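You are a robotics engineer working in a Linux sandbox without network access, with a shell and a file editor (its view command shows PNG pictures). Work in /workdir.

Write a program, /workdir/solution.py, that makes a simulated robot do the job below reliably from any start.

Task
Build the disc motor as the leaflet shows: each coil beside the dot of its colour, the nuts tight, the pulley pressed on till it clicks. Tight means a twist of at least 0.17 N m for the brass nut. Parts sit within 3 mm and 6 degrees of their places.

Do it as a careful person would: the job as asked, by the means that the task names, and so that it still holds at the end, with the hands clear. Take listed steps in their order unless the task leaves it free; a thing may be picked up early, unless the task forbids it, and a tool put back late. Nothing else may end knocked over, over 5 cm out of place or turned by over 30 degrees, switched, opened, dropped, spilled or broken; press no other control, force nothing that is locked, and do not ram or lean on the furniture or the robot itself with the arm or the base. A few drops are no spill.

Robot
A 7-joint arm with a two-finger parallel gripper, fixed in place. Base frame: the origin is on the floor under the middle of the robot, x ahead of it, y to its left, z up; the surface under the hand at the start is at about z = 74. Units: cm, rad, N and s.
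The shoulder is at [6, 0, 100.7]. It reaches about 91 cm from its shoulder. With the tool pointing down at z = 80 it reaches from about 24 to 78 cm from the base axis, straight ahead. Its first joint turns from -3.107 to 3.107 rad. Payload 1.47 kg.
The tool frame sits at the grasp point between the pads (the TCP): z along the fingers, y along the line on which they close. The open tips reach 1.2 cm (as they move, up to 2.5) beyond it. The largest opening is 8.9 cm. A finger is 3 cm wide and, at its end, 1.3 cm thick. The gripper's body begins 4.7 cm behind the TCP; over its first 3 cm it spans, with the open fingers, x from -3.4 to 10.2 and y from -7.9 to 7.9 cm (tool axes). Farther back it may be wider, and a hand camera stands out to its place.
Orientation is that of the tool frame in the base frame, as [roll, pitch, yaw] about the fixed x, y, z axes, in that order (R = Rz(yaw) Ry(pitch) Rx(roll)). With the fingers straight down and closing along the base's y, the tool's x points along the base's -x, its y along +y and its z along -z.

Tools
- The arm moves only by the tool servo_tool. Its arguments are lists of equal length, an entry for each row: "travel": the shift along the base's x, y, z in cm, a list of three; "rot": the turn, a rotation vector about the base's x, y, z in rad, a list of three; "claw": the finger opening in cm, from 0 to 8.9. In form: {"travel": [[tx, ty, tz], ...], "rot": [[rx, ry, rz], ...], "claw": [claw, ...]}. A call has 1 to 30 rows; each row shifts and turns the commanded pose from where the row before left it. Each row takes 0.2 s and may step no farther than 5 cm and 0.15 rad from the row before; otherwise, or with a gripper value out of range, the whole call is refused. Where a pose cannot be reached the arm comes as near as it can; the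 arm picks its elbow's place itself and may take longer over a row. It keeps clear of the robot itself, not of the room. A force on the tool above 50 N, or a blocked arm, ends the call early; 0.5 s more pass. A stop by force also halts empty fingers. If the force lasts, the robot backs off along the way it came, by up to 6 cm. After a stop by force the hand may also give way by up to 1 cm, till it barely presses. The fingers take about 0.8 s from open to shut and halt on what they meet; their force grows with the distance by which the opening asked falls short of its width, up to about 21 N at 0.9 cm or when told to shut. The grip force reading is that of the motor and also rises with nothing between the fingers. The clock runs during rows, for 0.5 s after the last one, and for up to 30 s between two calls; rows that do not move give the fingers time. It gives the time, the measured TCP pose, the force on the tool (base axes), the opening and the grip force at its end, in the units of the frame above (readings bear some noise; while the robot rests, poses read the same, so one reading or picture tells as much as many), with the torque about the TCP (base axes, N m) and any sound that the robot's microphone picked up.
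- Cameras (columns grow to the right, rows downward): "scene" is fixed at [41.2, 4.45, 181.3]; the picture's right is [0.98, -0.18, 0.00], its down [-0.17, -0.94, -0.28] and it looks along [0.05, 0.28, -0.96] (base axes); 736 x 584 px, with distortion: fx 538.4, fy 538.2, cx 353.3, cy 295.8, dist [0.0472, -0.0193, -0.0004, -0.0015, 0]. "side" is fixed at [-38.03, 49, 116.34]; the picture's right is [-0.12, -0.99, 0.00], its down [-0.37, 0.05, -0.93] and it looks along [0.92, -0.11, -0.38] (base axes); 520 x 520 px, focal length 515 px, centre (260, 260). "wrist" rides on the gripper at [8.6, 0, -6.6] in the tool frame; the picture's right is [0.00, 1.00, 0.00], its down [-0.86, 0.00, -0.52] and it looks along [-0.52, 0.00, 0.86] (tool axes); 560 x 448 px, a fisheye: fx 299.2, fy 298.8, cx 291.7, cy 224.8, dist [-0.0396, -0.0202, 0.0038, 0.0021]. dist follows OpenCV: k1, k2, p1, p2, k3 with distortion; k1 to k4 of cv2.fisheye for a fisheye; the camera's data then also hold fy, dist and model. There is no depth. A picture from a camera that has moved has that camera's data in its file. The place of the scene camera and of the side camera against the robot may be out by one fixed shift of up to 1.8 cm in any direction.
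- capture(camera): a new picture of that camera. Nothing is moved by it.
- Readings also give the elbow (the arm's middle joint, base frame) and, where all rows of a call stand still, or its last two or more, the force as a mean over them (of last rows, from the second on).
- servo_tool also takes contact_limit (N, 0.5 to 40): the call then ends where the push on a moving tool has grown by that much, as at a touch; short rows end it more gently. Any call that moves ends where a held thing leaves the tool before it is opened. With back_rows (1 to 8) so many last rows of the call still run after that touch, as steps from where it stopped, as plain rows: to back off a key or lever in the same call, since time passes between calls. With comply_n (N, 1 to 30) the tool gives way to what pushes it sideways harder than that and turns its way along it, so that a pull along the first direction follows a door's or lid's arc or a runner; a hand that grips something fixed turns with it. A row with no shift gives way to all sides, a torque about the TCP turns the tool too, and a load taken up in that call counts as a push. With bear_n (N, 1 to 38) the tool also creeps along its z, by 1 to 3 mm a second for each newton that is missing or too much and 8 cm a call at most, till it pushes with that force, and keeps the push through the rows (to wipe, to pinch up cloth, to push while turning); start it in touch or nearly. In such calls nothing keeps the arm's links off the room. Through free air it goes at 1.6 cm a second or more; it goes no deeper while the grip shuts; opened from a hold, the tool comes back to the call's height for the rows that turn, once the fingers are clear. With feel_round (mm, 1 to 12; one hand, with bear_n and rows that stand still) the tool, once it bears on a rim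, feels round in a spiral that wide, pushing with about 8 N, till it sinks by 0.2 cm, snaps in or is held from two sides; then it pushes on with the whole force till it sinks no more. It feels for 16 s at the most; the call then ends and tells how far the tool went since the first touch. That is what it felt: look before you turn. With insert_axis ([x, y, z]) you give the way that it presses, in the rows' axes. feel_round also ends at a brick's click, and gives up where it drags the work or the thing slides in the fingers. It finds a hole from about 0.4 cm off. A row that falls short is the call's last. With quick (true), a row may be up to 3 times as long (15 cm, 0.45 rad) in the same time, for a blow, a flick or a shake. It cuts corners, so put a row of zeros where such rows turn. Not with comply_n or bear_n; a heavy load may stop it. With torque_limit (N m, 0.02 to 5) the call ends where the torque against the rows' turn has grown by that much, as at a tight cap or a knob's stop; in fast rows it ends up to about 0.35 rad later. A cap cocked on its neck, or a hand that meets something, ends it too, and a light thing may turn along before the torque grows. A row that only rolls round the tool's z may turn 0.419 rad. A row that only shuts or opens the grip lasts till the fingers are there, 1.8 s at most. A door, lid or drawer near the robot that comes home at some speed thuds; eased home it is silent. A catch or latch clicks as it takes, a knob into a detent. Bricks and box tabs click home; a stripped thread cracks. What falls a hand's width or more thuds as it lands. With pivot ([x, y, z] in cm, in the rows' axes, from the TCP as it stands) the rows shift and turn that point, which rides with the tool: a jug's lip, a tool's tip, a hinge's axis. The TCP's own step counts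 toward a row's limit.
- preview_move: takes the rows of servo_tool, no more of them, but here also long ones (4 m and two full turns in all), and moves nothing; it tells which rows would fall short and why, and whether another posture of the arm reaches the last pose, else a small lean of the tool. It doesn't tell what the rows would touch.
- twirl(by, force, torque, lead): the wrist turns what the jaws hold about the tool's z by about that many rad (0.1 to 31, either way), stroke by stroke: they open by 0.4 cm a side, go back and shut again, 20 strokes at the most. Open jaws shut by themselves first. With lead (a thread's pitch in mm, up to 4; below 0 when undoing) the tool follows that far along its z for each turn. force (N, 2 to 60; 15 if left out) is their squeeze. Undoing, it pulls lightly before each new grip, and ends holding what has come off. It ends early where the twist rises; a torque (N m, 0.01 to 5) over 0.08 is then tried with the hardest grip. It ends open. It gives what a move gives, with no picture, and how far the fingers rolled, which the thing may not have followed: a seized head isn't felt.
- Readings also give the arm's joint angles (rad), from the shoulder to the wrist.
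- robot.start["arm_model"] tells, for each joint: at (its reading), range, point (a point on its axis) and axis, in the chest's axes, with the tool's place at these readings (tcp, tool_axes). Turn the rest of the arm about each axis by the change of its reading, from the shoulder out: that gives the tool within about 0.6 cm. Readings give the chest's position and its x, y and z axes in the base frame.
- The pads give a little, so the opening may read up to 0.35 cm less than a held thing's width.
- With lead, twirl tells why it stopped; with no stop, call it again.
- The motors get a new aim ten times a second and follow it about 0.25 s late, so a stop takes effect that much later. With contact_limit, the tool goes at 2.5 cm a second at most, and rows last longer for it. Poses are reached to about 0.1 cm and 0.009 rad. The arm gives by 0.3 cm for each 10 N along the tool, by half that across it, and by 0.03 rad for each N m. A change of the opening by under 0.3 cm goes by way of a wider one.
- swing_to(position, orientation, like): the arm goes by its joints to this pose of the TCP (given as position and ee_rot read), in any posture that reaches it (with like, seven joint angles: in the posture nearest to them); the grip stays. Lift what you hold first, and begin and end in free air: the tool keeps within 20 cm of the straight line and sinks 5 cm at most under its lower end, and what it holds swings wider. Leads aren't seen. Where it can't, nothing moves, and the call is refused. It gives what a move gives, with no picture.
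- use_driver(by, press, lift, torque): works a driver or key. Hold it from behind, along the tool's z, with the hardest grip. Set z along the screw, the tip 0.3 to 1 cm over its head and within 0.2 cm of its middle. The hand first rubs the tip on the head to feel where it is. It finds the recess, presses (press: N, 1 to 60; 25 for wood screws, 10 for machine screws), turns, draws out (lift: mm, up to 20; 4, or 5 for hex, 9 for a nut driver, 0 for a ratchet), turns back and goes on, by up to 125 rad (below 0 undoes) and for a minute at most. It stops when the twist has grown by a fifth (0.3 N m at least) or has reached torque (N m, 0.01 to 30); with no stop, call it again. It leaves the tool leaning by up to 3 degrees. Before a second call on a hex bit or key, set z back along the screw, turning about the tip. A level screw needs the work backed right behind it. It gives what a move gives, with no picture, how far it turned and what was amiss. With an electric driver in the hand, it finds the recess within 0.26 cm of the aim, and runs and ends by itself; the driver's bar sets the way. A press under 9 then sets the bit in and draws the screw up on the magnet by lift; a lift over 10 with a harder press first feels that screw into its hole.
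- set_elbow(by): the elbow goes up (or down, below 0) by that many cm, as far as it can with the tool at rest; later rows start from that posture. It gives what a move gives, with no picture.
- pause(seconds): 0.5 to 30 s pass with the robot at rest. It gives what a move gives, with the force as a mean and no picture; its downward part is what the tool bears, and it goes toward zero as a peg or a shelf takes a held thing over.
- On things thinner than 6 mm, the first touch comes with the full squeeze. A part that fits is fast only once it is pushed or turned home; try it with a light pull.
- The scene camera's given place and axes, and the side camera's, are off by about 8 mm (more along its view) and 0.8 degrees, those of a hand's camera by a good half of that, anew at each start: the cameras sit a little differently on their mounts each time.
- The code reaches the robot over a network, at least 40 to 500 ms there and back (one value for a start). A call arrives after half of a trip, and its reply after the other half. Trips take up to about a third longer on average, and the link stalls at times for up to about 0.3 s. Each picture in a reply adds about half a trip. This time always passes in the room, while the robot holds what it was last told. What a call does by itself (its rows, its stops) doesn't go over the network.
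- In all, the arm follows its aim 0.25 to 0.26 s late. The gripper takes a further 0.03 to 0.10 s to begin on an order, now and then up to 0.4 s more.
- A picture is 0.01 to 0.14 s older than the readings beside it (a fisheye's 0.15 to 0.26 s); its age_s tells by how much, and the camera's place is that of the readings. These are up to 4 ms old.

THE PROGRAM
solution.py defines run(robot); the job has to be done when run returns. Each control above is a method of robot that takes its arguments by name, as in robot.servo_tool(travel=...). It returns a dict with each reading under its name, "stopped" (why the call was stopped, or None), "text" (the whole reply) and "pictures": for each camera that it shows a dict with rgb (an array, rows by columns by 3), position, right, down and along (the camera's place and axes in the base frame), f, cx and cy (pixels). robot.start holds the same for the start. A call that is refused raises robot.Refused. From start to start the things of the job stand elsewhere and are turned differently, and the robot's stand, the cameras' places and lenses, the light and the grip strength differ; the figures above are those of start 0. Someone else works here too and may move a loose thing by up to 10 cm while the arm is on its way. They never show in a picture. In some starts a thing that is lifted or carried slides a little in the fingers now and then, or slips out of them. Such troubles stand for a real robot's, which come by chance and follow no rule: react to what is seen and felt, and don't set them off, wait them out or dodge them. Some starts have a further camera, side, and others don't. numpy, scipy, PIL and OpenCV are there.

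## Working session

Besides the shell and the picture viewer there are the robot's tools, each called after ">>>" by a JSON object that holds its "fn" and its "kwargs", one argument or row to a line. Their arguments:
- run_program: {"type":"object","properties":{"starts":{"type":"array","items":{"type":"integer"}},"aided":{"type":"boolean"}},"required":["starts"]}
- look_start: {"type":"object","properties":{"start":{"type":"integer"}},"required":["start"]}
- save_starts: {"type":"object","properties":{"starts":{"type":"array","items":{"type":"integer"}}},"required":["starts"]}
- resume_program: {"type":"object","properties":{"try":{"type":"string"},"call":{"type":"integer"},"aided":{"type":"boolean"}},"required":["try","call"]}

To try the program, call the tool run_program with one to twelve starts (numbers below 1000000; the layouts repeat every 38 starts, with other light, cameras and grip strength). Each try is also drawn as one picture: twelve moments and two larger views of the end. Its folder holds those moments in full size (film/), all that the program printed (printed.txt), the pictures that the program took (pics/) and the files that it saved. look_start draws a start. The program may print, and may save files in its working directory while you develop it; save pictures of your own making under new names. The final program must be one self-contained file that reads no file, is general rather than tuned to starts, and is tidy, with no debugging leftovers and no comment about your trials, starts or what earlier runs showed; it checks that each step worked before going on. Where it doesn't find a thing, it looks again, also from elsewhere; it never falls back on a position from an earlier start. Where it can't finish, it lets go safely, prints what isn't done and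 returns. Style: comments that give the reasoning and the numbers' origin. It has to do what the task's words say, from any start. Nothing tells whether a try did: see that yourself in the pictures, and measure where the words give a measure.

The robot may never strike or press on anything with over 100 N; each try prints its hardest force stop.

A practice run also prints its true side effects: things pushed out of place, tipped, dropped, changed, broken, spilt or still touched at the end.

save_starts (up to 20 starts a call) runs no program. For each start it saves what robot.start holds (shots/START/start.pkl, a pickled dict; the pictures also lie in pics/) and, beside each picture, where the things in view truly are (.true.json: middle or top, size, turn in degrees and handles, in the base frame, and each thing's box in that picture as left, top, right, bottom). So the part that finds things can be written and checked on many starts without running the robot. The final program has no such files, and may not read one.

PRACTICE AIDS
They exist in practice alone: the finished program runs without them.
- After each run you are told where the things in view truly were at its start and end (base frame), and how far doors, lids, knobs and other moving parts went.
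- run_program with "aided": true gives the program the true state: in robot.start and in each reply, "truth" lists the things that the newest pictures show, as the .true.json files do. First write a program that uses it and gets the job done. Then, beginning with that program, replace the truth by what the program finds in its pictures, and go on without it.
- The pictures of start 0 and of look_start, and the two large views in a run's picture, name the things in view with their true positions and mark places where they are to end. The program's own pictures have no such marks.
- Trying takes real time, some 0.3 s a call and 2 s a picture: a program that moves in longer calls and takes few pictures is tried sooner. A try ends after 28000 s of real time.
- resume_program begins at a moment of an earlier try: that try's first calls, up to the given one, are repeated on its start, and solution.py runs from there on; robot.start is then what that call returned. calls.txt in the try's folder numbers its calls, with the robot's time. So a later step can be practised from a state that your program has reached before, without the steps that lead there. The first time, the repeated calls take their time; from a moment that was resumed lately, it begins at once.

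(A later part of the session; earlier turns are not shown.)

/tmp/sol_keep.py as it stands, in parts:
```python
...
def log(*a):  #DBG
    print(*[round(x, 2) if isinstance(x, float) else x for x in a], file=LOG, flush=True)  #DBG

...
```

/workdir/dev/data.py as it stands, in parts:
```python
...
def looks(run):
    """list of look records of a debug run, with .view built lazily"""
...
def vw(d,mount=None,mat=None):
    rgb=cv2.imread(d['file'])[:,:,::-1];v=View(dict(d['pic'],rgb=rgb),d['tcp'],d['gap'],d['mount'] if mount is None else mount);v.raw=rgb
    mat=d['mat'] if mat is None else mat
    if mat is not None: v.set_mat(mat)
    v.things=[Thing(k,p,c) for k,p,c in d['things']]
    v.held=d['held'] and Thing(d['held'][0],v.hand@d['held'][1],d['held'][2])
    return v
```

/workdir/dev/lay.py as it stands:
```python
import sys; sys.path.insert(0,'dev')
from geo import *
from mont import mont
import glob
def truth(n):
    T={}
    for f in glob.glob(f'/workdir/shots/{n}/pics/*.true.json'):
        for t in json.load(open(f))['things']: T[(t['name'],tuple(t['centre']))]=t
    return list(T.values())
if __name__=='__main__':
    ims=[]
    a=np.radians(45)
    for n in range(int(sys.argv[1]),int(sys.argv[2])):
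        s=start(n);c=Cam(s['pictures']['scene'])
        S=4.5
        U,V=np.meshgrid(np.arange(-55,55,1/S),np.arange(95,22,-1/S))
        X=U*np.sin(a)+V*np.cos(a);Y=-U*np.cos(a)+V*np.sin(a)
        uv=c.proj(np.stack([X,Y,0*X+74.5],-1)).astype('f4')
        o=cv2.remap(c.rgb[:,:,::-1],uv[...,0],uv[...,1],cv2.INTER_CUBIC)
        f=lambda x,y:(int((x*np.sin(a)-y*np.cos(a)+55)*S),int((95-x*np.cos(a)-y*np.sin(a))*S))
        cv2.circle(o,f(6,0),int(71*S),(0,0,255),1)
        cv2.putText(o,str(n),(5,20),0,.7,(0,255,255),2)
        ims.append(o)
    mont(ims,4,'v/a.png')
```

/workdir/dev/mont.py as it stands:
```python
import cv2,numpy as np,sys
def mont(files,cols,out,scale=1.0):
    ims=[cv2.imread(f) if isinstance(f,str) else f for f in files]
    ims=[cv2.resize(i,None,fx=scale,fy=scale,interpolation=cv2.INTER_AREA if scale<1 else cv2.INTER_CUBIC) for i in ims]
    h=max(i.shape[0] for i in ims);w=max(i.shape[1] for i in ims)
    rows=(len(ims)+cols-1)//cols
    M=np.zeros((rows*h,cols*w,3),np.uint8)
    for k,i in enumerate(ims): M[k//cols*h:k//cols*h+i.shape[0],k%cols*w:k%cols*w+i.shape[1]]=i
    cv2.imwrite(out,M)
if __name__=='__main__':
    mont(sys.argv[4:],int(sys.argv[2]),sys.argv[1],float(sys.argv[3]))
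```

>>> {"fn": "run_program", "kwargs": {
  "starts": [2,3,5,6,7,8,9,10,11,12,25,33]
}}

```text
start 2: the program ran to its end; ended at 961 s after 508 calls; force stops 0; side effects: none; picture: runs/013_start2/film.png
truly, at the start (base frame, cm): stator plate middle [49.8, 22.3, 78.5], turned -43.0 degrees; red pole coil middle [24.5, 27.0, 75.2], turned -123.0 degrees; yellow pole coil middle [30.1, 23.9, 75.2], turned -101.0 degrees; blue pole coil middle [29.4, 44.4, 75.2], turned -84.0 degrees; red pole coil middle [39.7, 37.1, 75.2], turned -12.0 degrees; yellow pole coil middle [29.2, 35.3, 75.2], turned 18.0 degrees; blue pole coil middle [18.1, 38.0, 75.2], turned 163.0 degrees; ball bearing middle [59.5, 41.0, 74.6], turned -60.0 degrees; ball bearing middle [34.2, 17.4, 74.6], turned -95.0 degrees; motor shaft middle [46.8, 45.1, 78.2], turned -45.0 degrees; rotor disc middle [57.7, 3.0, 75.0], turned -49.0 degrees; spacer sleeve middle [24.3, 59.3, 76.6], turned -39.0 degrees; spacer sleeve middle [45.9, 40.4, 76.6], turned -130.0 degrees; spacer sleeve middle [27.8, 62.3, 76.6], turned -168.0 degrees; bearing plate middle [76.7, 11.8, 74.6], turned -56.0 degrees; brass nut middle [66.0, -7.0, 75.0], turned 45.0 degrees
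truly, at the end (base frame, cm): stator plate middle [49.8, 22.3, 78.5], turned -43.0 degrees; red pole coil middle [46.6, 25.3, 77.0], turned 171.0 degrees; yellow pole coil middle [54.1, 23.5, 77.0], turned -150.0 degrees; blue pole coil middle [50.8, 26.5, 77.0], turned -148.0 degrees; red pole coil middle [53.0, 19.3, 77.0], turned 74.0 degrees; yellow pole coil middle [45.6, 21.0, 77.0], turned 66.0 degrees; blue pole coil middle [48.8, 18.0, 77.0], turned 80.0 degrees; ball bearing middle [49.9, 22.3, 82.0], turned -70.0 degrees; ball bearing middle [49.8, 22.3, 76.4], turned -98.0 degrees; motor shaft middle [49.9, 22.3, 80.0], turned -66.0 degrees; rotor disc middle [49.9, 22.3, 79.6], turned -25.0 degrees; spacer sleeve middle [42.1, 24.1, 78.4], turned -121.0 degrees; spacer sleeve middle [55.3, 28.1, 78.4], turned -129.0 degrees; spacer sleeve middle [52.1, 14.7, 78.4], turned -135.0 degrees; bearing plate middle [51.2, 23.8, 81.6], turned -43.0 degrees; brass nut middle [42.0, 24.1, 82.7], turned -140.0 degrees
coil: the arm was stopped on its way: stopped in row 11: the held thing left the tool; the commanded pose is now the measured one
The motor is built.

start 3: the program ran to its end; ended at 988 s after 496 calls; force stops 0; side effects: none; picture: runs/013_start3/film.png
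truly, at the start (base frame, cm): stator plate middle [50.0, 10.6, 78.5], turned -46.0 degrees; red pole coil middle [30.7, 15.6, 75.2], turned 166.0 degrees; yellow pole coil middle [33.2, 23.2, 75.2], turned -32.0 degrees; blue pole coil middle [22.5, 22.9, 75.2], turned -9.0 degrees; red pole coil middle [37.9, 19.4, 75.2], turned -107.0 degrees; yellow pole coil middle [29.5, 28.0, 75.2], turned -89.0 degrees; blue pole coil middle [27.5, 46.7, 75.2], turned 32.0 degrees; ball bearing middle [38.9, 36.7, 74.6], turned -111.0 degrees; ball bearing middle [22.7, 36.5, 74.6], turned -17.0 degrees; motor shaft middle [50.4, 34.5, 78.2], turned -45.0 degrees; rotor disc middle [58.9, -6.0, 75.0], turned -47.0 degrees; spacer sleeve middle [54.2, 24.5, 76.6], turned 90.0 degrees; spacer sleeve middle [60.2, 27.8, 76.6], turned -64.0 degrees; spacer sleeve middle [67.9, 10.0, 76.6], turned 65.0 degrees; bearing plate middle [79.6, 2.4, 74.6], turned 10.0 degrees; brass nut middle [80.0, -18.2, 75.0], turned 34.0 degrees
truly, at the end (base frame, cm): stator plate middle [50.0, 10.5, 78.5], turned -46.0 degrees; red pole coil middle [47.0, 13.7, 77.0], turned 118.0 degrees; yellow pole coil middle [54.3, 11.6, 77.0], turned -77.0 degrees; blue pole coil middle [51.2, 14.8, 77.0], turned -80.0 degrees; red pole coil middle [53.0, 7.4, 77.0], turned -172.0 degrees; yellow pole coil middle [45.7, 9.5, 77.0], turned -39.0 degrees; blue pole coil middle [48.8, 6.4, 77.0], turned -51.0 degrees; ball bearing middle [50.0, 10.6, 76.4], turned -146.0 degrees; ball bearing middle [50.1, 10.6, 82.0], turned -68.0 degrees; motor shaft middle [50.0, 10.6, 80.0], turned -70.0 degrees; rotor disc middle [50.0, 10.6, 79.6], turned -28.0 degrees; spacer sleeve middle [55.8, 16.1, 78.4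], turned 106.0 degrees; spacer sleeve middle [51.9, 2.7, 78.4], turned -173.0 degrees; spacer sleeve middle [42.3, 12.8, 78.4], turned 41.0 degrees; bearing plate middle [48.1, 11.1, 81.6], turned 74.0 degrees; brass nut middle [51.9, 2.8, 82.7], turned -174.0 degrees
The motor is built.

start 5: the program ran to its end; ended at 974 s after 523 calls; force stops 0; side effects: none; picture: runs/013_start5/film.png
truly, at the start (base frame, cm): stator plate middle [52.6, 22.9, 78.5], turned 46.0 degrees; red pole coil middle [41.5, 12.3, 75.2], turned 29.0 degrees; yellow pole coil middle [27.0, 30.1, 75.2], turned -23.0 degrees; blue pole coil middle [17.5, 35.2, 75.2], turned -76.0 degrees; red pole coil middle [36.5, 32.2, 75.2], turned 44.0 degrees; yellow pole coil middle [31.6, 35.4, 75.2], turned -138.0 degrees; blue pole coil middle [30.3, 46.7, 75.2], turned 74.0 degrees; ball bearing middle [50.0, 48.4, 74.6], turned 22.0 degrees; ball bearing middle [60.2, 39.3, 74.6], turned 28.0 degrees; motor shaft middle [50.4, 41.6, 78.2], turned -45.0 degrees; rotor disc middle [59.8, 2.2, 75.0], turned -97.0 degrees; spacer sleeve middle [66.2, 30.1, 76.6], turned 55.0 degrees; spacer sleeve middle [32.8, 53.3, 76.6], turned -25.0 degrees; spacer sleeve middle [38.1, 38.1, 76.6], turned -135.0 degrees; bearing plate middle [82.8, 8.6, 74.6], turned -64.0 degrees; brass nut middle [70.6, -7.0, 75.0], turned -57.0 degrees
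truly, at the end (base frame, cm): stator plate middle [52.5, 22.9, 78.5], turned 46.0 degrees; red pole coil middle [55.6, 26.1, 77.0], turned 4.0 degrees; yellow pole coil middle [53.8, 18.7, 77.0], turned -65.0 degrees; blue pole coil middle [56.9, 21.9, 77.0], turned -73.0 degrees; red pole coil middle [49.5, 19.8, 77.0], turned 74.0 degrees; yellow pole coil middle [51.4, 27.1, 77.0], turned 174.0 degrees; blue pole coil middle [48.3, 24.0, 77.0], turned 86.0 degrees; ball bearing middle [52.6, 23.0, 82.0], turned 1.0 degrees; ball bearing middle [52.6, 22.9, 76.4], turned 18.0 degrees; motor shaft middle [52.6, 22.9, 80.0], turned -62.0 degrees; rotor disc middle [52.7, 22.9, 79.6], turned -75.0 degrees; spacer sleeve middle [46.8, 28.6, 78.4], turned 167.0 degrees; spacer sleeve middle [60.3, 25.2, 78.4], turned -72.0 degrees; spacer sleeve middle [50.6, 15.2, 78.4], turned -106.0 degrees; bearing plate middle [54.5, 23.5, 81.6], turned -75.0 degrees; brass nut middle [50.6, 15.2, 82.7], turned 101.0 degrees
nut: the nut is not where it was
The motor is built.

start 6: the program ran to its end; ended at 1017 s after 566 calls; force stops 0; side effects: none; picture: runs/013_start6/film.png
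truly, at the start (base frame, cm): stator plate middle [51.2, 28.0, 78.5], turned -47.0 degrees; red pole coil middle [36.5, 38.0, 75.2], turned -39.0 degrees; yellow pole coil middle [31.5, 39.9, 75.2], turned -45.0 degrees; blue pole coil middle [25.2, 44.7, 75.2], turned -29.0 degrees; red pole coil middle [43.2, 39.5, 75.2], turned -154.0 degrees; yellow pole coil middle [35.7, 46.8, 75.2], turned -28.0 degrees; blue pole coil middle [32.6, 53.1, 75.2], turned -134.0 degrees; ball bearing middle [40.2, 53.9, 74.6], turned -64.0 degrees; ball bearing middle [43.1, 58.8, 74.6], turned 86.0 degrees; motor shaft middle [53.9, 52.2, 78.2], turned -45.0 degrees; rotor disc middle [67.8, 19.1, 75.0], turned 48.0 degrees; spacer sleeve middle [58.8, 54.8, 76.6], turned 139.0 degrees; spacer sleeve middle [60.1, 45.0, 76.6], turned -147.0 degrees; spacer sleeve middle [59.9, 39.9, 76.6], turned -113.0 degrees; bearing plate middle [89.7, 16.0, 74.6], turned -136.0 degrees; brass nut middle [61.4, 4.2, 75.0], turned -79.0 degrees
truly, at the end (base frame, cm): stator plate middle [51.2, 28.0, 78.5], turned -47.0 degrees; red pole coil middle [48.3, 31.3, 77.0], turned -105.0 degrees; yellow pole coil middle [55.5, 29.0, 77.0], turned -12.0 degrees; blue pole coil middle [52.5, 32.2, 77.0], turned -113.0 degrees; red pole coil middle [54.1, 24.8, 77.0], turned -89.0 degrees; yellow pole coil middle [46.9, 27.0, 77.0], turned -163.0 degrees; blue pole coil middle [49.9, 23.8, 77.0], turned 150.0 degrees; ball bearing middle [51.2, 28.0, 76.4], turned -89.0 degrees; ball bearing middle [51.2, 28.0, 82.0], turned 59.0 degrees; motor shaft middle [51.2, 28.1, 80.0], turned -61.0 degrees; rotor disc middle [51.2, 28.1, 79.6], turned 62.0 degrees; spacer sleeve middle [52.9,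 20.2, 78.4], turned 5.0 degrees; spacer sleeve middle [43.6, 30.4, 78.4], turned 154.0 degrees; spacer sleeve middle [57.1, 33.4, 78.4], turned -115.0 degrees; bearing plate middle [52.7, 29.3, 81.6], turned -47.0 degrees; brass nut middle [57.1, 33.4, 82.7], turned 85.0 degrees
bearing plate: the arm was stopped on its way: stopped in row 4: the held thing left the tool; the commanded pose is now the measured one
The motor is built.

start 7: the program ran to its end; ended at 858 s after 462 calls; force stops 0; side effects: none; picture: runs/013_start7/film.png
truly, at the start (base frame, cm): stator plate middle [44.6, 19.1, 78.5], turned -45.0 degrees; red pole coil middle [28.0, 22.7, 75.2], turned -138.0 degrees; yellow pole coil middle [21.6, 24.0, 75.2], turned 22.0 degrees; blue pole coil middle [13.0, 34.2, 75.2], turned 123.0 degrees; red pole coil middle [41.8, 34.1, 75.2], turned -40.0 degrees; yellow pole coil middle [34.0, 33.9, 75.2], turned 90.0 degrees; blue pole coil middle [28.5, 29.2, 75.2], turned 51.0 degrees; ball bearing middle [19.6, 41.0, 74.6], turned -14.0 degrees; ball bearing middle [60.4, 25.7, 74.6], turned 128.0 degrees; motor shaft middle [43.3, 41.6, 78.2], turned -45.0 degrees; rotor disc middle [52.7, 0.1, 75.0], turned -53.0 degrees; spacer sleeve middle [55.1, 32.6, 76.6], turned -70.0 degrees; spacer sleeve middle [26.8, 48.8, 76.6], turned 173.0 degrees; spacer sleeve middle [10.9, 43.6, 76.6], turned 80.0 degrees; bearing plate middle [67.2, 11.9, 74.6], turned -44.0 degrees; brass nut middle [55.9, -10.9, 75.0], turned -4.0 degrees
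truly, at the end (base frame, cm): stator plate middle [44.5, 19.1, 78.5], turned -45.0 degrees; red pole coil middle [41.5, 22.2, 77.0], turned 174.0 degrees; yellow pole coil middle [40.3, 17.9, 77.0], turned -111.0 degrees; blue pole coil middle [43.3, 14.8, 77.0], turned 32.0 degrees; red pole coil middle [47.6, 16.0, 77.0], turned -148.0 degrees; yellow pole coil middle [48.7, 20.2, 77.0], turned 64.0 degrees; blue pole coil middle [45.7, 23.3, 77.0], turned -14.0 degrees; ball bearing middle [44.6, 19.1, 82.0], turned -58.0 degrees; ball bearing middle [44.5, 19.1, 76.4], turned 128.0 degrees; motor shaft middle [44.5, 19.1, 80.0], turned -67.0 degrees; rotor disc middle [44.5, 19.1, 79.6], turned -26.0 degrees; spacer sleeve middle [50.2, 24.8, 78.4], turned -57.0 degrees; spacer sleeve middle [36.9, 21.1, 78.4], turned 89.0 degrees; spacer sleeve middle [46.5, 11.4, 78.4], turned 98.0 degrees; bearing plate middle [46.0, 20.5, 81.6], turned -45.0 degrees; brass nut middle [36.8, 21.1, 82.7], turned 174.0 degrees
The motor is built.

start 8: the program ran to its end; ended at 829 s after 460 calls; force stops 0; side effects: none; picture: runs/013_start8/film.png
truly, at the start (base frame, cm): stator plate middle [40.3, 21.4, 78.5], turned 26.0 degrees; red pole coil middle [22.7, 28.9, 75.2], turned -73.0 degrees; yellow pole coil middle [17.0, 34.8, 75.2], turned -149.0 degrees; blue pole coil middle [11.9, 41.3, 75.2], turned -88.0 degrees; red pole coil middle [35.2, 38.0, 75.2], turned 130.0 degrees; yellow pole coil middle [31.3, 43.0, 75.2], turned -4.0 degrees; blue pole coil middle [26.0, 50.1, 75.2], turned 48.0 degrees; ball bearing middle [23.6, 41.3, 74.6], turned 38.0 degrees; ball bearing middle [3.9, 47.8, 74.6], turned 9.0 degrees; motor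 shaft middle [39.7, 45.1, 78.2], turned -45.0 degrees; rotor disc middle [53.5, 1.0, 75.0], turned -138.0 degrees; spacer sleeve middle [47.5, 38.4, 76.6], turned 128.0 degrees; spacer sleeve middle [31.7, 33.7, 76.6], turned -111.0 degrees; spacer sleeve middle [59.4, 15.1, 76.6], turned 88.0 degrees; bearing plate middle [74.6, 6.2, 74.6], turned -120.0 degrees; brass nut middle [62.3, -10.9, 75.0], turned 123.0 degrees
truly, at the end (base frame, cm): stator plate middle [40.3, 21.4, 78.5], turned 26.0 degrees; red pole coil middle [36.4, 19.5, 77.0], turned -76.0 degrees; yellow pole coil middle [40.0, 17.0, 77.0], turned 130.0 degrees; blue pole coil middle [43.9, 19.0, 77.0], turned -105.0 degrees; red pole coil middle [44.3, 23.3, 77.0], turned 32.0 degrees; yellow pole coil middle [40.6, 25.8, 77.0], turned 50.0 degrees; blue pole coil middle [36.7, 23.9, 77.0], turned 39.0 degrees; ball bearing middle [40.3, 21.4, 76.4], turned 12.0 degrees; ball bearing middle [40.4, 21.5, 82.0], turned -50.0 degrees; motor shaft middle [40.4, 21.4, 80.0], turned -66.0 degrees; rotor disc middle [40.3, 21.4, 79.6], turned -105.0 degrees; spacer sleeve middle [35.8, 14.9, 78.4], turned 127.0 degrees; spacer sleeve middle [36.8, 28.7, 78.4], turned -52.0 degrees; spacer sleeve middle [48.3, 20.8, 78.4], turned 74.0 degrees; bearing plate middle [42.4, 21.3, 81.6], turned -94.0 degrees; brass nut middle [35.8, 14.8, 82.7], turned -66.0 degrees
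The motor is built.

start 9: the program ran to its end; ended at 1104 s after 495 calls; force stops 0; side effects: none; picture: runs/013_start9/film.png
truly, at the start (base frame, cm): stator plate middle [52.8, 24.5, 78.5], turned -36.0 degrees; red pole coil middle [30.2, 29.8, 75.2], turned -91.0 degrees; yellow pole coil middle [34.0, 34.9, 75.2], turned 106.0 degrees; blue pole coil middle [21.6, 41.9, 75.2], turned -69.0 degrees; red pole coil middle [42.1, 39.4, 75.2], turned -20.0 degrees; yellow pole coil middle [41.8, 47.7, 75.2], turned -36.0 degrees; blue pole coil middle [29.2, 40.0, 75.2], turned 120.0 degrees; ball bearing middle [67.8, 31.4, 74.6], turned -74.0 degrees; ball bearing middle [25.8, 47.8, 74.6], turned -75.0 degrees; motor shaft middle [50.4, 48.6, 78.2], turned -45.0 degrees; rotor disc middle [63.2, 4.4, 75.0], turned -169.0 degrees; spacer sleeve middle [51.7, 54.3, 76.6], turned -69.0 degrees; spacer sleeve middle [49.0, 44.0, 76.6], turned 125.0 degrees; spacer sleeve middle [33.8, 44.6, 76.6], turned 4.0 degrees; bearing plate middle [76.4, 18.4, 74.6], turned -45.0 degrees; brass nut middle [74.8, 0.2, 75.0], turned -145.0 degrees
truly, at the end (base frame, cm): stator plate middle [52.8, 24.5, 78.5], turned -36.0 degrees; red pole coil middle [49.3, 27.2, 77.0], turned 38.0 degrees; yellow pole coil middle [56.9, 26.3, 77.0], turned 108.0 degrees; blue pole coil middle [52.4, 20.2, 77.0], turned -140.0 degrees; red pole coil middle [56.3, 21.9, 77.0], turned 41.0 degrees; yellow pole coil middle [48.8, 22.8, 77.0], turned -9.0 degrees; blue pole coil middle [53.3, 28.9, 77.0], turned 57.0 degrees; ball bearing middle [52.9, 24.5, 76.4], turned -66.0 degrees; ball bearing middle [52.9, 24.5, 82.0], turned -114.0 degrees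; motor shaft middle [52.9, 24.5, 80.0], turned -65.0 degrees; rotor disc middle [52.9, 24.5, 79.6], turned -146.0 degrees; spacer sleeve middle [56.1, 17.2, 78.4], turned -5.0 degrees; spacer sleeve middle [57.6, 31.0, 78.4], turned 127.0 degrees; spacer sleeve middle [44.8, 25.4, 78.4], turned -62.0 degrees; bearing plate middle [54.1, 26.1, 81.6], turned -36.0 degrees; brass nut middle [57.6, 31.0, 82.7], turned 26.0 degrees
The motor is built.

start 10: the program ran to its end; ended at 926 s after 522 calls; force stops 0; side effects: none; picture: runs/013_start10/film.png
truly, at the start (base frame, cm): stator plate middle [49.8, 29.4, 78.5], turned -44.0 degrees; red pole coil middle [28.6, 37.3, 75.2], turned -118.0 degrees; yellow pole coil middle [19.9, 42.1, 75.2], turned 36.0 degrees; blue pole coil middle [18.4, 54.5, 75.2], turned -31.0 degrees; red pole coil middle [38.5, 38.2, 75.2], turned -43.0 degrees; yellow pole coil middle [32.0, 48.6, 75.2], turned -95.0 degrees; blue pole coil middle [15.6, 47.1, 75.2], turned -68.0 degrees; ball bearing middle [39.8, 21.5, 74.6], turned -131.0 degrees; ball bearing middle [33.0, 60.7, 74.6], turned 12.0 degrees; motor shaft middle [46.8, 52.2, 78.2], turned -45.0 degrees; rotor disc middle [59.7, 10.5, 75.0], turned -53.0 degrees; spacer sleeve middle [63.6, 42.8, 76.6], turned -114.0 degrees; spacer sleeve middle [19.6, 65.9, 76.6], turned -18.0 degrees; spacer sleeve middle [44.0, 45.7, 76.6], turned 1.0 degrees; bearing plate middle [75.8, 20.2, 74.6], turned -45.0 degrees; brass nut middle [67.2, 0.6, 75.0], turned 145.0 degrees
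truly, at the end (base frame, cm): stator plate middle [49.8, 29.4, 78.5], turned -44.0 degrees; red pole coil middle [46.6, 32.4, 77.0], turned -10.0 degrees; yellow pole coil middle [45.6, 28.2, 77.0], turned -116.0 degrees; blue pole coil middle [48.7, 25.1, 77.0], turned -119.0 degrees; red pole coil middle [53.0, 26.4, 77.0], turned -57.0 degrees; yellow pole coil middle [54.0, 30.6, 77.0], turned -108.0 degrees; blue pole coil middle [50.8, 33.7, 77.0], turned 10.0 degrees; ball bearing middle [49.7, 29.4, 76.4], turned -131.0 degrees; ball bearing middle [49.8, 29.4, 82.0], turned -19.0 degrees; motor shaft middle [49.8, 29.4, 80.0], turned -64.0 degrees; rotor disc middle [49.8, 29.4, 79.6], turned -31.0 degrees; spacer sleeve middle [42.0, 31.3, 78.4], turned 27.0 degrees; spacer sleeve middle [52.0, 21.7, 78.4], turned 13.0 degrees; spacer sleeve middle [55.3, 35.1, 78.4], turned -3.0 degrees; bearing plate middle [51.1, 30.8, 81.6], turned -44.0 degrees; brass nut middle [55.3, 35.1, 82.7], turned -47.0 degrees
coil: the coil is not where it was
The motor is built.

start 11: the program ran to its end; ended at 905 s after 542 calls; force stops 0; side effects: none; picture: runs/013_start11/film.png
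truly, at the start (base frame, cm): stator plate middle [46.0, 28.7, 78.5], turned -48.0 degrees; red pole coil middle [28.7, 35.5, 75.2], turned 63.0 degrees; yellow pole coil middle [21.6, 43.8, 75.2], turned -177.0 degrees; blue pole coil middle [22.3, 63.1, 75.2], turned -76.0 degrees; red pole coil middle [43.2, 48.9, 75.2], turned 8.0 degrees; yellow pole coil middle [31.4, 42.3, 75.2], turned -153.0 degrees; blue pole coil middle [29.9, 50.5, 75.2], turned -84.0 degrees; ball bearing middle [58.8, 42.1, 74.6], turned -158.0 degrees; ball bearing middle [37.1, 55.5, 74.6], turned -20.0 degrees; motor shaft middle [46.8, 52.2, 78.2], turned -45.0 degrees; rotor disc middle [57.7, 14.3, 75.0], turned -123.0 degrees; spacer sleeve middle [51.1, 65.8, 76.6], turned -13.0 degrees; spacer sleeve middle [17.1, 40.8, 76.6], turned -144.0 degrees; spacer sleeve middle [61.3, 36.2, 76.6], turned -130.0 degrees; bearing plate middle [75.9, 22.0, 74.6], turned -39.0 degrees; brass nut middle [63.9, -2.2, 75.0], turned 109.0 degrees
truly, at the end (base frame, cm): stator plate middle [46.0, 28.7, 78.5], turned -48.0 degrees; red pole coil middle [49.0, 25.4, 77.0], turned 105.0 degrees; yellow pole coil middle [41.7, 27.8, 77.0], turned -150.0 degrees; blue pole coil middle [44.6, 24.4, 77.0], turned -162.0 degrees; red pole coil middle [43.1, 32.0, 77.0], turned -47.0 degrees; yellow pole coil middle [50.3, 29.6, 77.0], turned -169.0 degrees; blue pole coil middle [47.4, 32.9, 77.0], turned 136.0 degrees; ball bearing middle [46.0, 28.7, 76.4], turned -164.0 degrees; ball bearing middle [46.0, 28.7, 82.0], turned -47.0 degrees; motor shaft middle [46.0, 28.7, 80.0], turned -62.0 degrees; rotor disc middle [46.0, 28.6, 79.6], turned -99.0 degrees; spacer sleeve middle [47.7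, 20.9, 78.4], turned -128.0 degrees; spacer sleeve middle [38.4, 31.1, 78.4], turned 125.0 degrees; spacer sleeve middle [51.9, 34.1, 78.4], turned -127.0 degrees; bearing plate middle [47.5, 30.1, 81.6], turned -48.0 degrees; brass nut middle [51.9, 34.0, 82.7], turned -82.0 degrees
coil: the arm was stopped on its way: stopped in row 13: the held thing left the tool; the commanded pose is now the measured one
nut: the arm was stopped on its way: stopped in row 9: the held thing left the tool; the commanded pose is now the measured one
nut: no nut was found
nut: no nut was found
Not done: nut, pulley

start 12: the program ran to its end; ended at 1138 s after 524 calls; force stops 0; side effects: none; picture: runs/013_start12/film.png
truly, at the start (base frame, cm): stator plate middle [47.4, 30.8, 78.5], turned -48.0 degrees; red pole coil middle [29.2, 32.1, 75.2], turned -27.0 degrees; yellow pole coil middle [22.9, 34.7, 75.2], turned 107.0 degrees; blue pole coil middle [10.2, 56.0, 75.2], turned 18.0 degrees; red pole coil middle [34.7, 38.0, 75.2], turned 69.0 degrees; yellow pole coil middle [27.9, 43.0, 75.2], turned 85.0 degrees; blue pole coil middle [27.6, 62.5, 75.2], turned 138.0 degrees; ball bearing middle [34.8, 49.0, 74.6], turned 114.0 degrees; ball bearing middle [32.4, 27.5, 74.6], turned 43.0 degrees; motor shaft middle [43.3, 48.6, 78.2], turned -45.0 degrees; rotor disc middle [53.5, 11.2, 75.0], turned -44.0 degrees; spacer sleeve middle [12.7, 42.7, 76.6], turned 142.0 degrees; spacer sleeve middle [17.3, 51.7, 76.6], turned -2.0 degrees; spacer sleeve middle [48.9, 67.6, 76.6], turned 140.0 degrees; bearing plate middle [80.3, 17.2, 74.6], turned 134.0 degrees; brass nut middle [66.3, 3.0, 75.0], turned -126.0 degrees
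truly, at the end (base frame, cm): stator plate middle [47.3, 30.7, 78.5], turned -49.0 degrees; red pole coil middle [44.5, 34.0, 77.0], turned -104.0 degrees; yellow pole coil middle [43.1, 29.9, 77.0], turned 142.0 degrees; blue pole coil middle [46.0, 26.5, 77.0], turned -86.0 degrees; red pole coil middle [50.2, 27.4, 77.0], turned 64.0 degrees; yellow pole coil middle [51.7, 31.6, 77.0], turned 65.0 degrees; blue pole coil middle [48.8, 34.9, 77.0], turned 174.0 degrees; ball bearing middle [47.4, 30.7, 82.0], turned 98.0 degrees; ball bearing middle [47.4, 30.7, 76.4], turned 35.0 degrees; motor shaft middle [47.4, 30.7, 80.0], turned -62.0 degrees; rotor disc middle [47.4, 30.7, 79.6], turned -21.0 degrees; spacer sleeve middle [39.8, 33.2, 78.4], turned 45.0 degrees; spacer sleeve middle [53.4, 36.0, 78.4], turned -42.0 degrees; spacer sleeve middle [48.9, 22.9, 78.4], turned -112.0 degrees; bearing plate middle [47.8, 28.7, 81.6], turned -169.0 degrees; brass nut middle [39.8, 33.3, 82.7], turned 47.0 degrees
upper bearing: the arm was stopped on its way: stopped in row 9: the held thing left the tool; the commanded pose is now the measured one
The motor is built.

start 25: the program ran to its end; ended at 673 s after 418 calls; force stops 0; side effects: none; picture: runs/013_start25/film.png
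truly, at the start (base frame, cm): stator plate middle [56.0, 27.9, 78.5], turned -41.0 degrees; red pole coil middle [36.9, 33.6, 75.2], turned -54.0 degrees; yellow pole coil middle [30.3, 36.7, 75.2], turned 144.0 degrees; blue pole coil middle [27.6, 44.7, 75.2], turned 32.0 degrees; red pole coil middle [39.4, 38.8, 75.2], turned -58.0 degrees; yellow pole coil middle [35.5, 43.1, 75.2], turned 63.0 degrees; blue pole coil middle [42.6, 54.2, 75.2], turned 154.0 degrees; ball bearing middle [45.8, 46.2, 74.6], turned -177.0 degrees; ball bearing middle [62.9, 39.9, 74.6], turned 115.0 degrees; motor shaft middle [53.9, 52.2, 78.2], turned -45.0 degrees; rotor disc middle [71.0, 11.8, 75.0], turned -46.0 degrees; spacer sleeve middle [39.7, 62.9, 76.6], turned 128.0 degrees; spacer sleeve middle [45.1, 35.5, 76.6], turned -162.0 degrees; spacer sleeve middle [48.6, 50.6, 76.6], turned -31.0 degrees; bearing plate middle [91.7, 18.1, 74.6], turned -33.0 degrees; brass nut middle [76.7, 5.0, 75.0], turned -22.0 degrees
truly, at the end (base frame, cm): stator plate middle [56.1, 27.9, 78.5], turned -41.0 degrees; red pole coil middle [59.4, 25.1, 77.0], turned -57.0 degrees; yellow pole coil middle [51.9, 26.4, 77.0], turned 15.0 degrees; blue pole coil middle [55.3, 23.6, 77.0], turned -41.0 degrees; red pole coil middle [52.8, 30.8, 77.0], turned -107.0 degrees; yellow pole coil middle [60.2, 29.4, 77.0], turned 61.0 degrees; blue pole coil middle [57.0, 32.2, 77.0], turned 123.0 degrees; ball bearing middle [45.8, 46.2, 74.6], turned -177.0 degrees; ball bearing middle [56.2, 27.9, 76.4], turned 109.0 degrees; motor shaft middle [56.2, 27.9, 80.0], turned -64.0 degrees; rotor disc middle [56.2, 28.0, 79.6], turned -27.0 degrees; spacer sleeve middle [48.2, 29.5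, 78.4], turned -113.0 degrees; spacer sleeve middle [61.3, 33.9, 78.4], turned -155.0 degrees; spacer sleeve middle [46.1, 35.6, 74.8], turned -72.0 degrees; bearing plate middle [91.7, 18.1, 74.6], turned -33.0 degrees; brass nut middle [76.7, 5.0, 75.0], turned -22.0 degrees
coil: the arm was stopped on its way: stopped in row 10: the held thing left the tool; the commanded pose is now the measured one
sleeve: the arm was stopped on its way: stopped in row 13: the held thing left the tool; the commanded pose is now the measured one
sleeve: no sleeve was found
sleeve: no sleeve was found
sleeve: no sleeve was found
Not done: sleeve, bearing plate, upper bearing, nut, nut, nut, pulley

start 33: the program ran to its end; ended at 1087 s after 556 calls; force stops 0; side effects: dm nut3 is still touched; picture: runs/013_start33/film.png
truly, at the start (base frame, cm): stator plate middle [62.1, 39.9, 78.5], turned -138.0 degrees; red pole coil middle [44.6, 34.8, 75.2], turned -9.0 degrees; yellow pole coil middle [29.6, 36.9, 75.2], turned 49.0 degrees; blue pole coil middle [23.1, 47.5, 75.2], turned -22.0 degrees; red pole coil middle [42.7, 46.3, 75.2], turned 5.0 degrees; yellow pole coil middle [35.1, 49.5, 75.2], turned -34.0 degrees; blue pole coil middle [33.2, 58.3, 75.2], turned -110.0 degrees; ball bearing middle [53.4, 50.7, 74.6], turned -138.0 degrees; ball bearing middle [36.3, 35.1, 74.6], turned 110.0 degrees; motor shaft middle [50.4, 55.7, 78.2], turned -45.0 degrees; rotor disc middle [58.5, 17.5, 75.0], turned -62.0 degrees; spacer sleeve middle [39.6, 62.5, 76.6], turned -93.0 degrees; spacer sleeve middle [48.1, 26.8, 76.6], turned 48.0 degrees; spacer sleeve middle [36.2, 54.7, 76.6], turned -48.0 degrees; bearing plate middle [82.4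, 28.4, 74.6], turned 111.0 degrees; brass nut middle [66.7, 7.2, 75.0], turned -55.0 degrees
truly, at the end (base frame, cm): stator plate middle [57.3, 34.9, 78.5], turned -139.0 degrees; red pole coil middle [54.0, 32.0, 77.0], turned 15.0 degrees; yellow pole coil middle [56.6, 39.2, 77.0], turned 2.0 degrees; blue pole coil middle [53.2, 36.4, 77.0], turned 165.0 degrees; red pole coil middle [60.7, 37.8, 77.0], turned 3.0 degrees; yellow pole coil middle [58.2, 30.6, 77.0], turned -143.0 degrees; blue pole coil middle [61.5, 33.5, 77.0], turned 163.0 degrees; ball bearing middle [57.4, 34.9, 76.4], turned -154.0 degrees; ball bearing middle [57.4, 34.9, 82.0], turned 98.0 degrees; motor shaft middle [57.4, 34.9, 80.0], turned -64.0 degrees; rotor disc middle [57.4, 34.9, 79.6], turned -46.0 degrees; spacer sleeve middle [49.5, 33.3, 78.4], turned -153.0 degrees; spacer sleeve middle [62.6, 28.9, 78.4], turned -27.0 degrees; spacer sleeve middle [60.0, 42.4, 78.4], turned -36.0 degrees; bearing plate middle [55.4, 34.5, 81.6], turned 101.0 degrees; brass nut middle [62.6, 28.8, 82.7], turned 99.0 degrees
nut: the arm was stopped on its way: stopped in row 8: the held thing left the tool; the commanded pose is now the measured one
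nut: no nut was found
nut: no nut was found
nut: the nut was lost while it was turned
Not done: nut, pulley
```

```bash
cd /workdir; awk 'NR%5==1' /tmp/mon.txt; grep -H 'TROUBLE\|SHORT\|REFUSED' runs/013_*/log.txt | cut -c10-200
```

```text
09:30:03 704 9 0.17
09:35:04 3318 25 19.26
09:40:05 1449 25 4.46
09:45:05 1436 25 0.97
09:50:05 1529 25 0.98
09:55:05 1459 23 0.29
10:00:06 1521 23 0.26
10:05:06 813 12 0.34
start10/log.txt:REFUSED [-26.85  50.21 103.     2.15   0.54]
start10/log.txt:TROUBLE the coil is not where it was at 121.5
start10/log.txt:REFUSED [-33.09  45.52 103.     2.28   0.54]
start10/log.txt:REFUSED [-10.45  34.26 103.     2.02   0.54]
start11/log.txt:TROUBLE the arm was stopped on its way: stopped in row 13: the held thing left the tool; the commanded pose is now the measured one at 190.9
start11/log.txt:REFUSED [-21.15  53.5  103.     2.04   0.54]
start11/log.txt:TROUBLE the arm was stopped on its way: stopped in row 9: the held thing left the tool; the commanded pose is now the measured one at 821.4
start11/log.txt:REFUSED [-21.15  53.5  103.     2.04   0.54]
start11/log.txt:TROUBLE no nut was found at 858.5
start11/log.txt:TROUBLE no nut was found at 897.4
start12/log.txt:REFUSED [-19.02  54.54 103.     2.     0.54]
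start12/log.txt:TROUBLE the arm was stopped on its way: stopped in row 9: the held thing left the tool; the commanded pose is now the measured one at 645.0
start12/log.txt:REFUSED [-25.87  50.83 103.     2.13   0.54]
start2/log.txt:TROUBLE the arm was stopped on its way: stopped in row 11: the held thing left the tool; the commanded pose is now the measured one at 196.7
start2/log.txt:REFUSED [-20.73  53.72 103.     2.03   0.54]
start25/log.txt:TROUBLE the arm was stopped on its way: stopped in row 10: the held thing left the tool; the commanded pose is now the measured one at 135.7
start25/log.txt:TROUBLE the arm was stopped on its way: stopped in row 13: the held thing left the tool; the commanded pose is now the measured one at 481.7
start25/log.txt:TROUBLE no sleeve was found at 570.3
start25/log.txt:TROUBLE no sleeve was found at 609.7
start25/log.txt:TROUBLE no sleeve was found at 658.4
start33/log.txt:TROUBLE the arm was stopped on its way: stopped in row 8: the held thing left the tool; the commanded pose is now the measured one at 648.7
start33/log.txt:REFUSED [-24.19  51.85 103.     2.1    0.54]
start33/log.txt:TROUBLE no nut was found at 932.0
start33/log.txt:REFUSED [-24.19  51.85 103.     2.1    0.54]
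start33/log.txt:TROUBLE no nut was found at 976.4
start33/log.txt:TROUBLE the nut was lost while it was turned at 1083.0
start5/log.txt:TROUBLE the nut is not where it was at 778.8
start6/log.txt:TROUBLE the arm was stopped on its way: stopped in row 4: the held thing left the tool; the commanded pose is now the measured one at 470.6
start6/log.txt:REFUSED [-19.    54.54 103.     2.     0.54]
start7/log.txt:REFUSED [-20.08  54.03 103.     2.02   0.54]
```

```bash
cd /workdir
for s in 2 6 11 12 25 33; do grep -B4 'held thing left.*thud\|held thing left the tool; the commanded pose is now the measured one *$' runs/013_start$s/log.txt | grep -v '^plan\|^held\|^--\|^look' | cut -c1-140 | sed "s/^/$s /;s/stopped in row/row/"; done; python3 - <<'EOF'
import re,glob,numpy as np
print('held fits after carrying with changes')
for f in sorted(glob.glob('/workdir/runs/01[13]_*/log.txt')):
    L=open(f).read().split('\n');prev=None
    for i,l in enumerate(L):
        if l.startswith('held'):
            m=re.match(r'held (\w+) (\S+) (\S+) \[(.*?)\] \[(.*?)\]',l);d=np.array(m[4].split(),float);r=np.array(m[5].split(),float)
            if L[i-1].startswith('gripped'): prev=(float(m[3]),d,r)
            elif np.abs(d-prev[1]).max()>0.13 or np.abs(r-prev[2]).max()>3 or float(m[3])<prev[0]-.18: print(f[18:-8],L[i-1],l,'|',prev[0],prev[1], next(x for x in L[i:] if x.startswith(('lowered','PICK'))))
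EOF
```

```text
2 gripped 0.52 [ 0.06 -0.05  0.  ] in hand [-0.09 -0.01  3.91]
2 travel [50.87 26.54 83.42 -0.21 -0.  ] z 81.57
2     196.7 [43.5  35.27 82.99] e [-7.37  8.73 -0.43] [ 0.4 -0.2 53.2] F [ 2.2 -1.9 -0.1] g 0.02 q [-0.13  0.39] row 11: the held t
6 SET DOWN plate [67.65 17.17 73.99]
6 travel [66.98 16.89 78.8   0.42  0.65] z 85.65
6     470.6 [87.43 17.29 80.12] e [20.45  0.4  -5.53] [ -0.1   0.  -21.2] F [-0.1 -0.3 -0.9] g 0.03 q [0.02 0.02] row 4: the held t
11 gripped 0.48 [-0.03 -0.02  0.  ] in hand [0.04 0.02 3.82]
11 travel [47.28 32.85 83.33 -0.23 -0.  ] z 81.56
11     190.9 [47.16 32.93 83.45] e [-0.12  0.08  0.12] [ 0.  -0.1  0.1] F [0.4 0.3 0.3] g 0.01 q [-0.29  0.8 ] row 13: the held thin
11 gripped 0.51 [-0.03 -0.06  0.  ] in hand [-0.16  0.02  3.48]
11 travel [47.5  20.83 87.69  3.16  0.  ] z 79.64
11     821.4 [66.2  -1.3  80.84] e [ 18.7  -22.13  -6.85] [   0.3    0.3 -272.9] F [0.3 0.7 0.1] g 0.0 q [ 0.15 -0.39] row 9: the he
12 gripped 0.5 [0.07 0.02 0.  ] in hand [0.06 0.01 3.09]
12 travel [47.36 30.62 88.38  1.99 -0.  ] z 83.87
12     645.0 [39.53 43.91 85.3 ] e [-7.83 13.29 -3.08] [-0.1 -0.7 28.3] F [ 3.1 -2.2  0.3] g 0.0 q [-0.01 -1.35] row 9: the held thi
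25 gripped 0.56 [-0.07  0.    0.  ] in hand [ 0.09 -0.    3.92]
25 travel [59.45 24.92 83.42  1.94 -0.  ] z 86.05
25     135.7 [44.25 36.35 86.27] e [-15.2   11.43   0.22] [ -0.4  -0.5 -14.4] F [ 2.3 -3.1 -0.1] g 0.01 q [-0.01 -1.03] row 10: the 
25 gripped 0.64 [-0.06  0.05  0.  ] in hand [-0.03  0.02  5.71]
25 travel [48.26 29.42 89.91 -0.14 -0.  ] z 87.19
25     481.7 [48.32 29.36 89.88] e [ 0.06 -0.06 -0.03] [ 0.2 -0.   0.2] F [-0.6 -0.3  0.2] g 0.0 q [-0.2   0.71] row 13: the held th
33 gripped 0.57 [ 0.02 -0.1   0.  ] in hand [-0.08  0.01  3.41]
33 travel [62.58 28.9  87.59  3.17 -0.  ] z 84.87
33     648.7 [68.7  13.56 85.22] e [  6.12 -15.34  -2.37] [   0.5    0.2 -265.2] F [ 0.2  1.4 -0.2] g 0.0 q [ 0.01 -0.3 ] row 8: the
held fits after carrying with changes
start0 look 60 held sleeve 0.38 0.42 [-0.1  -0.05  0.06] [-0.   -0.05  0.  ] | 0.6 [-0.11  0.    0.22] lowered 0.01
start0 look 79 held nut 0.46 0.48 [-0.04 -0.    0.01] [-0.   -1.56  0.  ] | 0.55 [ 0.1  -0.   -0.07] lowered -0.05
start18 look 71 held sleeve 0.3 0.4 [-0.03  0.01  0.02] [ 0.  -0.6 -0. ] | 0.53 [-0.11 -0.01  0.16] lowered 0.02
start18 look 117 held nut 0.39 0.44 [-0.08 -0.01  0.04] [ 0.   -1.84 -0.  ] | 0.52 [ 0.11 -0.01 -0.06] lowered -0.01
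start25 look 28 held coil 0.43 0.49 [-0.14 -0.02  0.14] [ 0.   -0.43 -0.  ] | 0.69 [-0.06 -0.    0.09] lowered 0.01
start25 look 48 held shaft 0.39 0.42 [-0.13  0.02  0.23] [ 0.    0.71 -0.  ] | 0.43 [-0.01  0.   -0.01] lowered -0.01
start25 look 60 held sleeve 0.56 0.61 [-0.15 -0.    0.23] [-0.    1.12 -0.  ] | 0.62 [-0.03 -0.    0.04] lowered 7.04
start10 look 19 held bearing 0.21 0.28 [-0.22  0.06  0.21] [-0.   -1.88 -0.  ] | 0.32 [ 0.05 -0.01 -0.05] lowered 0.16
start10 look 45 held coil 0.42 0.49 [-0.08  0.01  0.11] [-0.    0.34 -0.  ] | 0.67 [-0.03  0.    0.06] lowered -0.01
start10 look 65 held sleeve 0.39 0.5 [-0.22  0.01  0.3 ] [ 0.    1.44 -0.  ] | 0.67 [-0.08 -0.01  0.14] lowered 6.88
start10 look 69 held sleeve 0.32 0.47 [-0.03  0.02  0.05] [-0.   -0.55  0.  ] | 0.55 [-0.19 -0.01  0.27] lowered -0.06
start11 look 68 held sleeve 0.44 0.5 [-0.13  0.02  0.21] [0.   1.44 0.  ] | 0.57 [ 0.14  0.   -0.19] lowered 0.0
start11 look 91 held nut 0.4 0.47 [-0.11  0.    0.07] [ 0.   -2.26 -0.  ] | 0.51 [0.02 0.01 0.  ] lowered -0.01
start11 look 95 held nut 0.41 0.43 [-0.07 -0.    0.04] [ 0.   -1.41  0.  ] | 0.51 [ 0.16  0.   -0.1 ] lowered -0.01
start12 look 63 held sleeve 0.36 0.43 [ 0.17  0.01 -0.12] [-0.    0.05 -0.  ] | 0.29 [ 0.02 -0.01 -0.03] lowered 7.07
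start12 look 90 held nut 0.45 0.47 [-0.09  0.    0.05] [ 0.   -1.92  0.  ] | 0.53 [ 0.09  0.   -0.05] lowered -0.03
start12 look 94 held nut 0.35 0.41 [-0.09 -0.01  0.06] [ 0.   -1.69  0.  ] | 0.57 [ 0.07  0.   -0.02] lowered 0.04
start12 look 98 held nut 0.31 0.33 [ 0.14  0.01 -0.07] [ 0.    2.32 -0.  ] | 0.53 [ 0.13  0.02 -0.08] lowered -0.01
start2 look 60 held shaft 0.43 0.46 [-0.19  0.01  0.29] [-0.    1.13  0.  ] | 0.42 [-0.09  0.01  0.1 ] lowered 0.03
start2 look 88 held nut 0.39 0.41 [-0.12 -0.02  0.04] [-0.   -2.92  0.  ] | 0.57 [ 0.09 -0.01 -0.05] lowered -0.02
start2 look 92 held nut 0.42 0.43 [-0.01  0.01 -0.01] [-0.   -1.07 -0.  ] | 0.57 [ 0.16 -0.01 -0.1 ] lowered -0.03
start2 look 96 held nut 0.4 0.45 [-0.   -0.01  0.03] [-0.    1.16  0.  ] | 0.57 [ 0.16 -0.02 -0.09] lowered -0.01
start2 look 100 held pulley 0.37 0.5 [-0.09 -0.04 -0.02] [-0.   -2.45  0.  ] | 0.47 [-0.31 -0.02  0.24] lowered 0.25
start25 look 61 held shaft 0.31 0.34 [-0.   -0.    0.24] [0.   1.57 0.  ] | 0.53 [-0.58  0.02  0.89] lowered 0.01
start3 look 64 held sleeve 0.27 0.43 [-0.08  0.06  0.05] [-0.   -0.69 -0.  ] | 0.64 [-0.06 -0.    0.11] lowered 7.04
start3 look 79 held nut 0.42 0.49 [-0.16 -0.01  0.13] [ 0. -2.  0.] | 0.55 [ 0.11 -0.01 -0.06] lowered 0.01
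start3 look 83 held nut 0.41 0.49 [-0.13  0.    0.09] [ 0.  -2.1 -0. ] | 0.55 [ 0.06  0.01 -0.02] lowered -0.02
start3 look 90 held nut 0.36 0.4 [-0.05 -0.    0.03] [ 0.   -1.24  0.  ] | 0.54 [ 0.09  0.   -0.05] lowered 0.58
start5 look 79 held nut 0.33 0.37 [-0.06  0.01  0.05] [ 0.   -1.37 -0.  ] | 0.57 [ 0.09 -0.   -0.05] lowered 0.02
start5 look 83 held nut 0.4 0.48 [-0.04  0.01  0.02] [ 0.   -1.39  0.  ] | 0.52 [ 0.07  0.   -0.03] lowered 0.02
start5 look 99 held nut 0.39 0.43 [ 0.02 -0.01 -0.13] [ 0.   -2.81  0.  ] | 0.46 [-0.07  0.01  0.05] lowered -0.0
start6 look 94 held nut 0.42 0.46 [-0.07 -0.    0.08] [ 0.   -0.21 -0.  ] | 0.54 [ 0.16 -0.01 -0.1 ] lowered -0.01
start6 look 98 held nut 0.37 0.41 [-0.1  -0.    0.06] [-0.   -1.72 -0.  ] | 0.54 [ 0.12 -0.01 -0.08] lowered 0.03
start6 look 105 held nut 0.42 0.44 [-0.03 -0.    0.02] [-0.   -1.05 -0.  ] | 0.53 [ 0.13 -0.01 -0.08] lowered 0.71
start7 look 47 held shaft 0.44 0.47 [-0.06 -0.01  0.03] [ 0.    0.07 -0.  ] | 0.41 [-0.23  0.01  0.38] lowered 0.01
start7 look 75 held nut 0.44 0.48 [-0.12  0.01  0.1 ] [ 0.   -1.51 -0.  ] | 0.57 [ 0.11 -0.01 -0.04] lowered -0.0
start7 look 79 held nut 0.43 0.46 [-0.12  0.01  0.09] [ 0.   -2.02 -0.  ] | 0.55 [ 0.12 -0.   -0.06] lowered 0.02
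start7 look 83 held nut 0.43 0.45 [-0.07 -0.01  0.06] [-0.   -0.82 -0.  ] | 0.56 [ 0.08 -0.   -0.03] lowered 0.01
start7 look 87 held pulley 0.26 0.61 [-0.16 -0.05  0.19] [ 0.    2.44 -0.  ] | 0.61 [ 0.04 -0.04  0.01] lowered -0.01
start8 look 36 held coil 0.17 0.22 [ 0.22 -0.01 -0.09] [-0.    6.16 -0.  ] | 0.61 [-0.    0.    0.02] lowered 0.23
start8 look 64 held sleeve 0.41 0.48 [-0.18  0.    0.27] [0.   1.96 0.  ] | 0.6 [-0.04 -0.    0.08] lowered 0.02
start8 look 80 held nut 0.34 0.38 [-0.08  0.01  0.06] [ 0.   -1.34 -0.  ] | 0.51 [ 0.11  0.01 -0.06] lowered 0.04
start8 look 84 held nut 0.4 0.44 [-0.1  -0.01  0.06] [-0.   -1.91  0.  ] | 0.51 [ 0.12 -0.   -0.08] lowered -0.0
start9 look 20 held bearing 0.26 0.29 [-0.11 -0.02  0.16] [-0.   2.7 -0. ] | 0.29 [ 0.1   0.01 -0.04] lowered 0.39
start9 look 48 held shaft 0.37 0.42 [ 0.01 -0.03  0.03] [-0.    0.48 -0.  ] | 0.46 [-0.22  0.    0.25] lowered -0.0
start9 look 72 held bearing 0.59 0.64 [ 0.03 -0.01 -0.04] [-0.    1.18 -0.  ] | 0.45 [-0.16  0.    0.14] lowered 0.26
start9 look 76 held nut 0.43 0.41 [ 0.   -0.01 -0.02] [ 0.   -1.22 -0.  ] | 0.48 [ 0.12 -0.01 -0.06] lowered -0.01
start9 look 90 held nut 0.41 0.47 [-0.1   0.    0.07] [-0.  -1.7  0. ] | 0.46 [ 0.1  -0.   -0.05] lowered 0.0
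```

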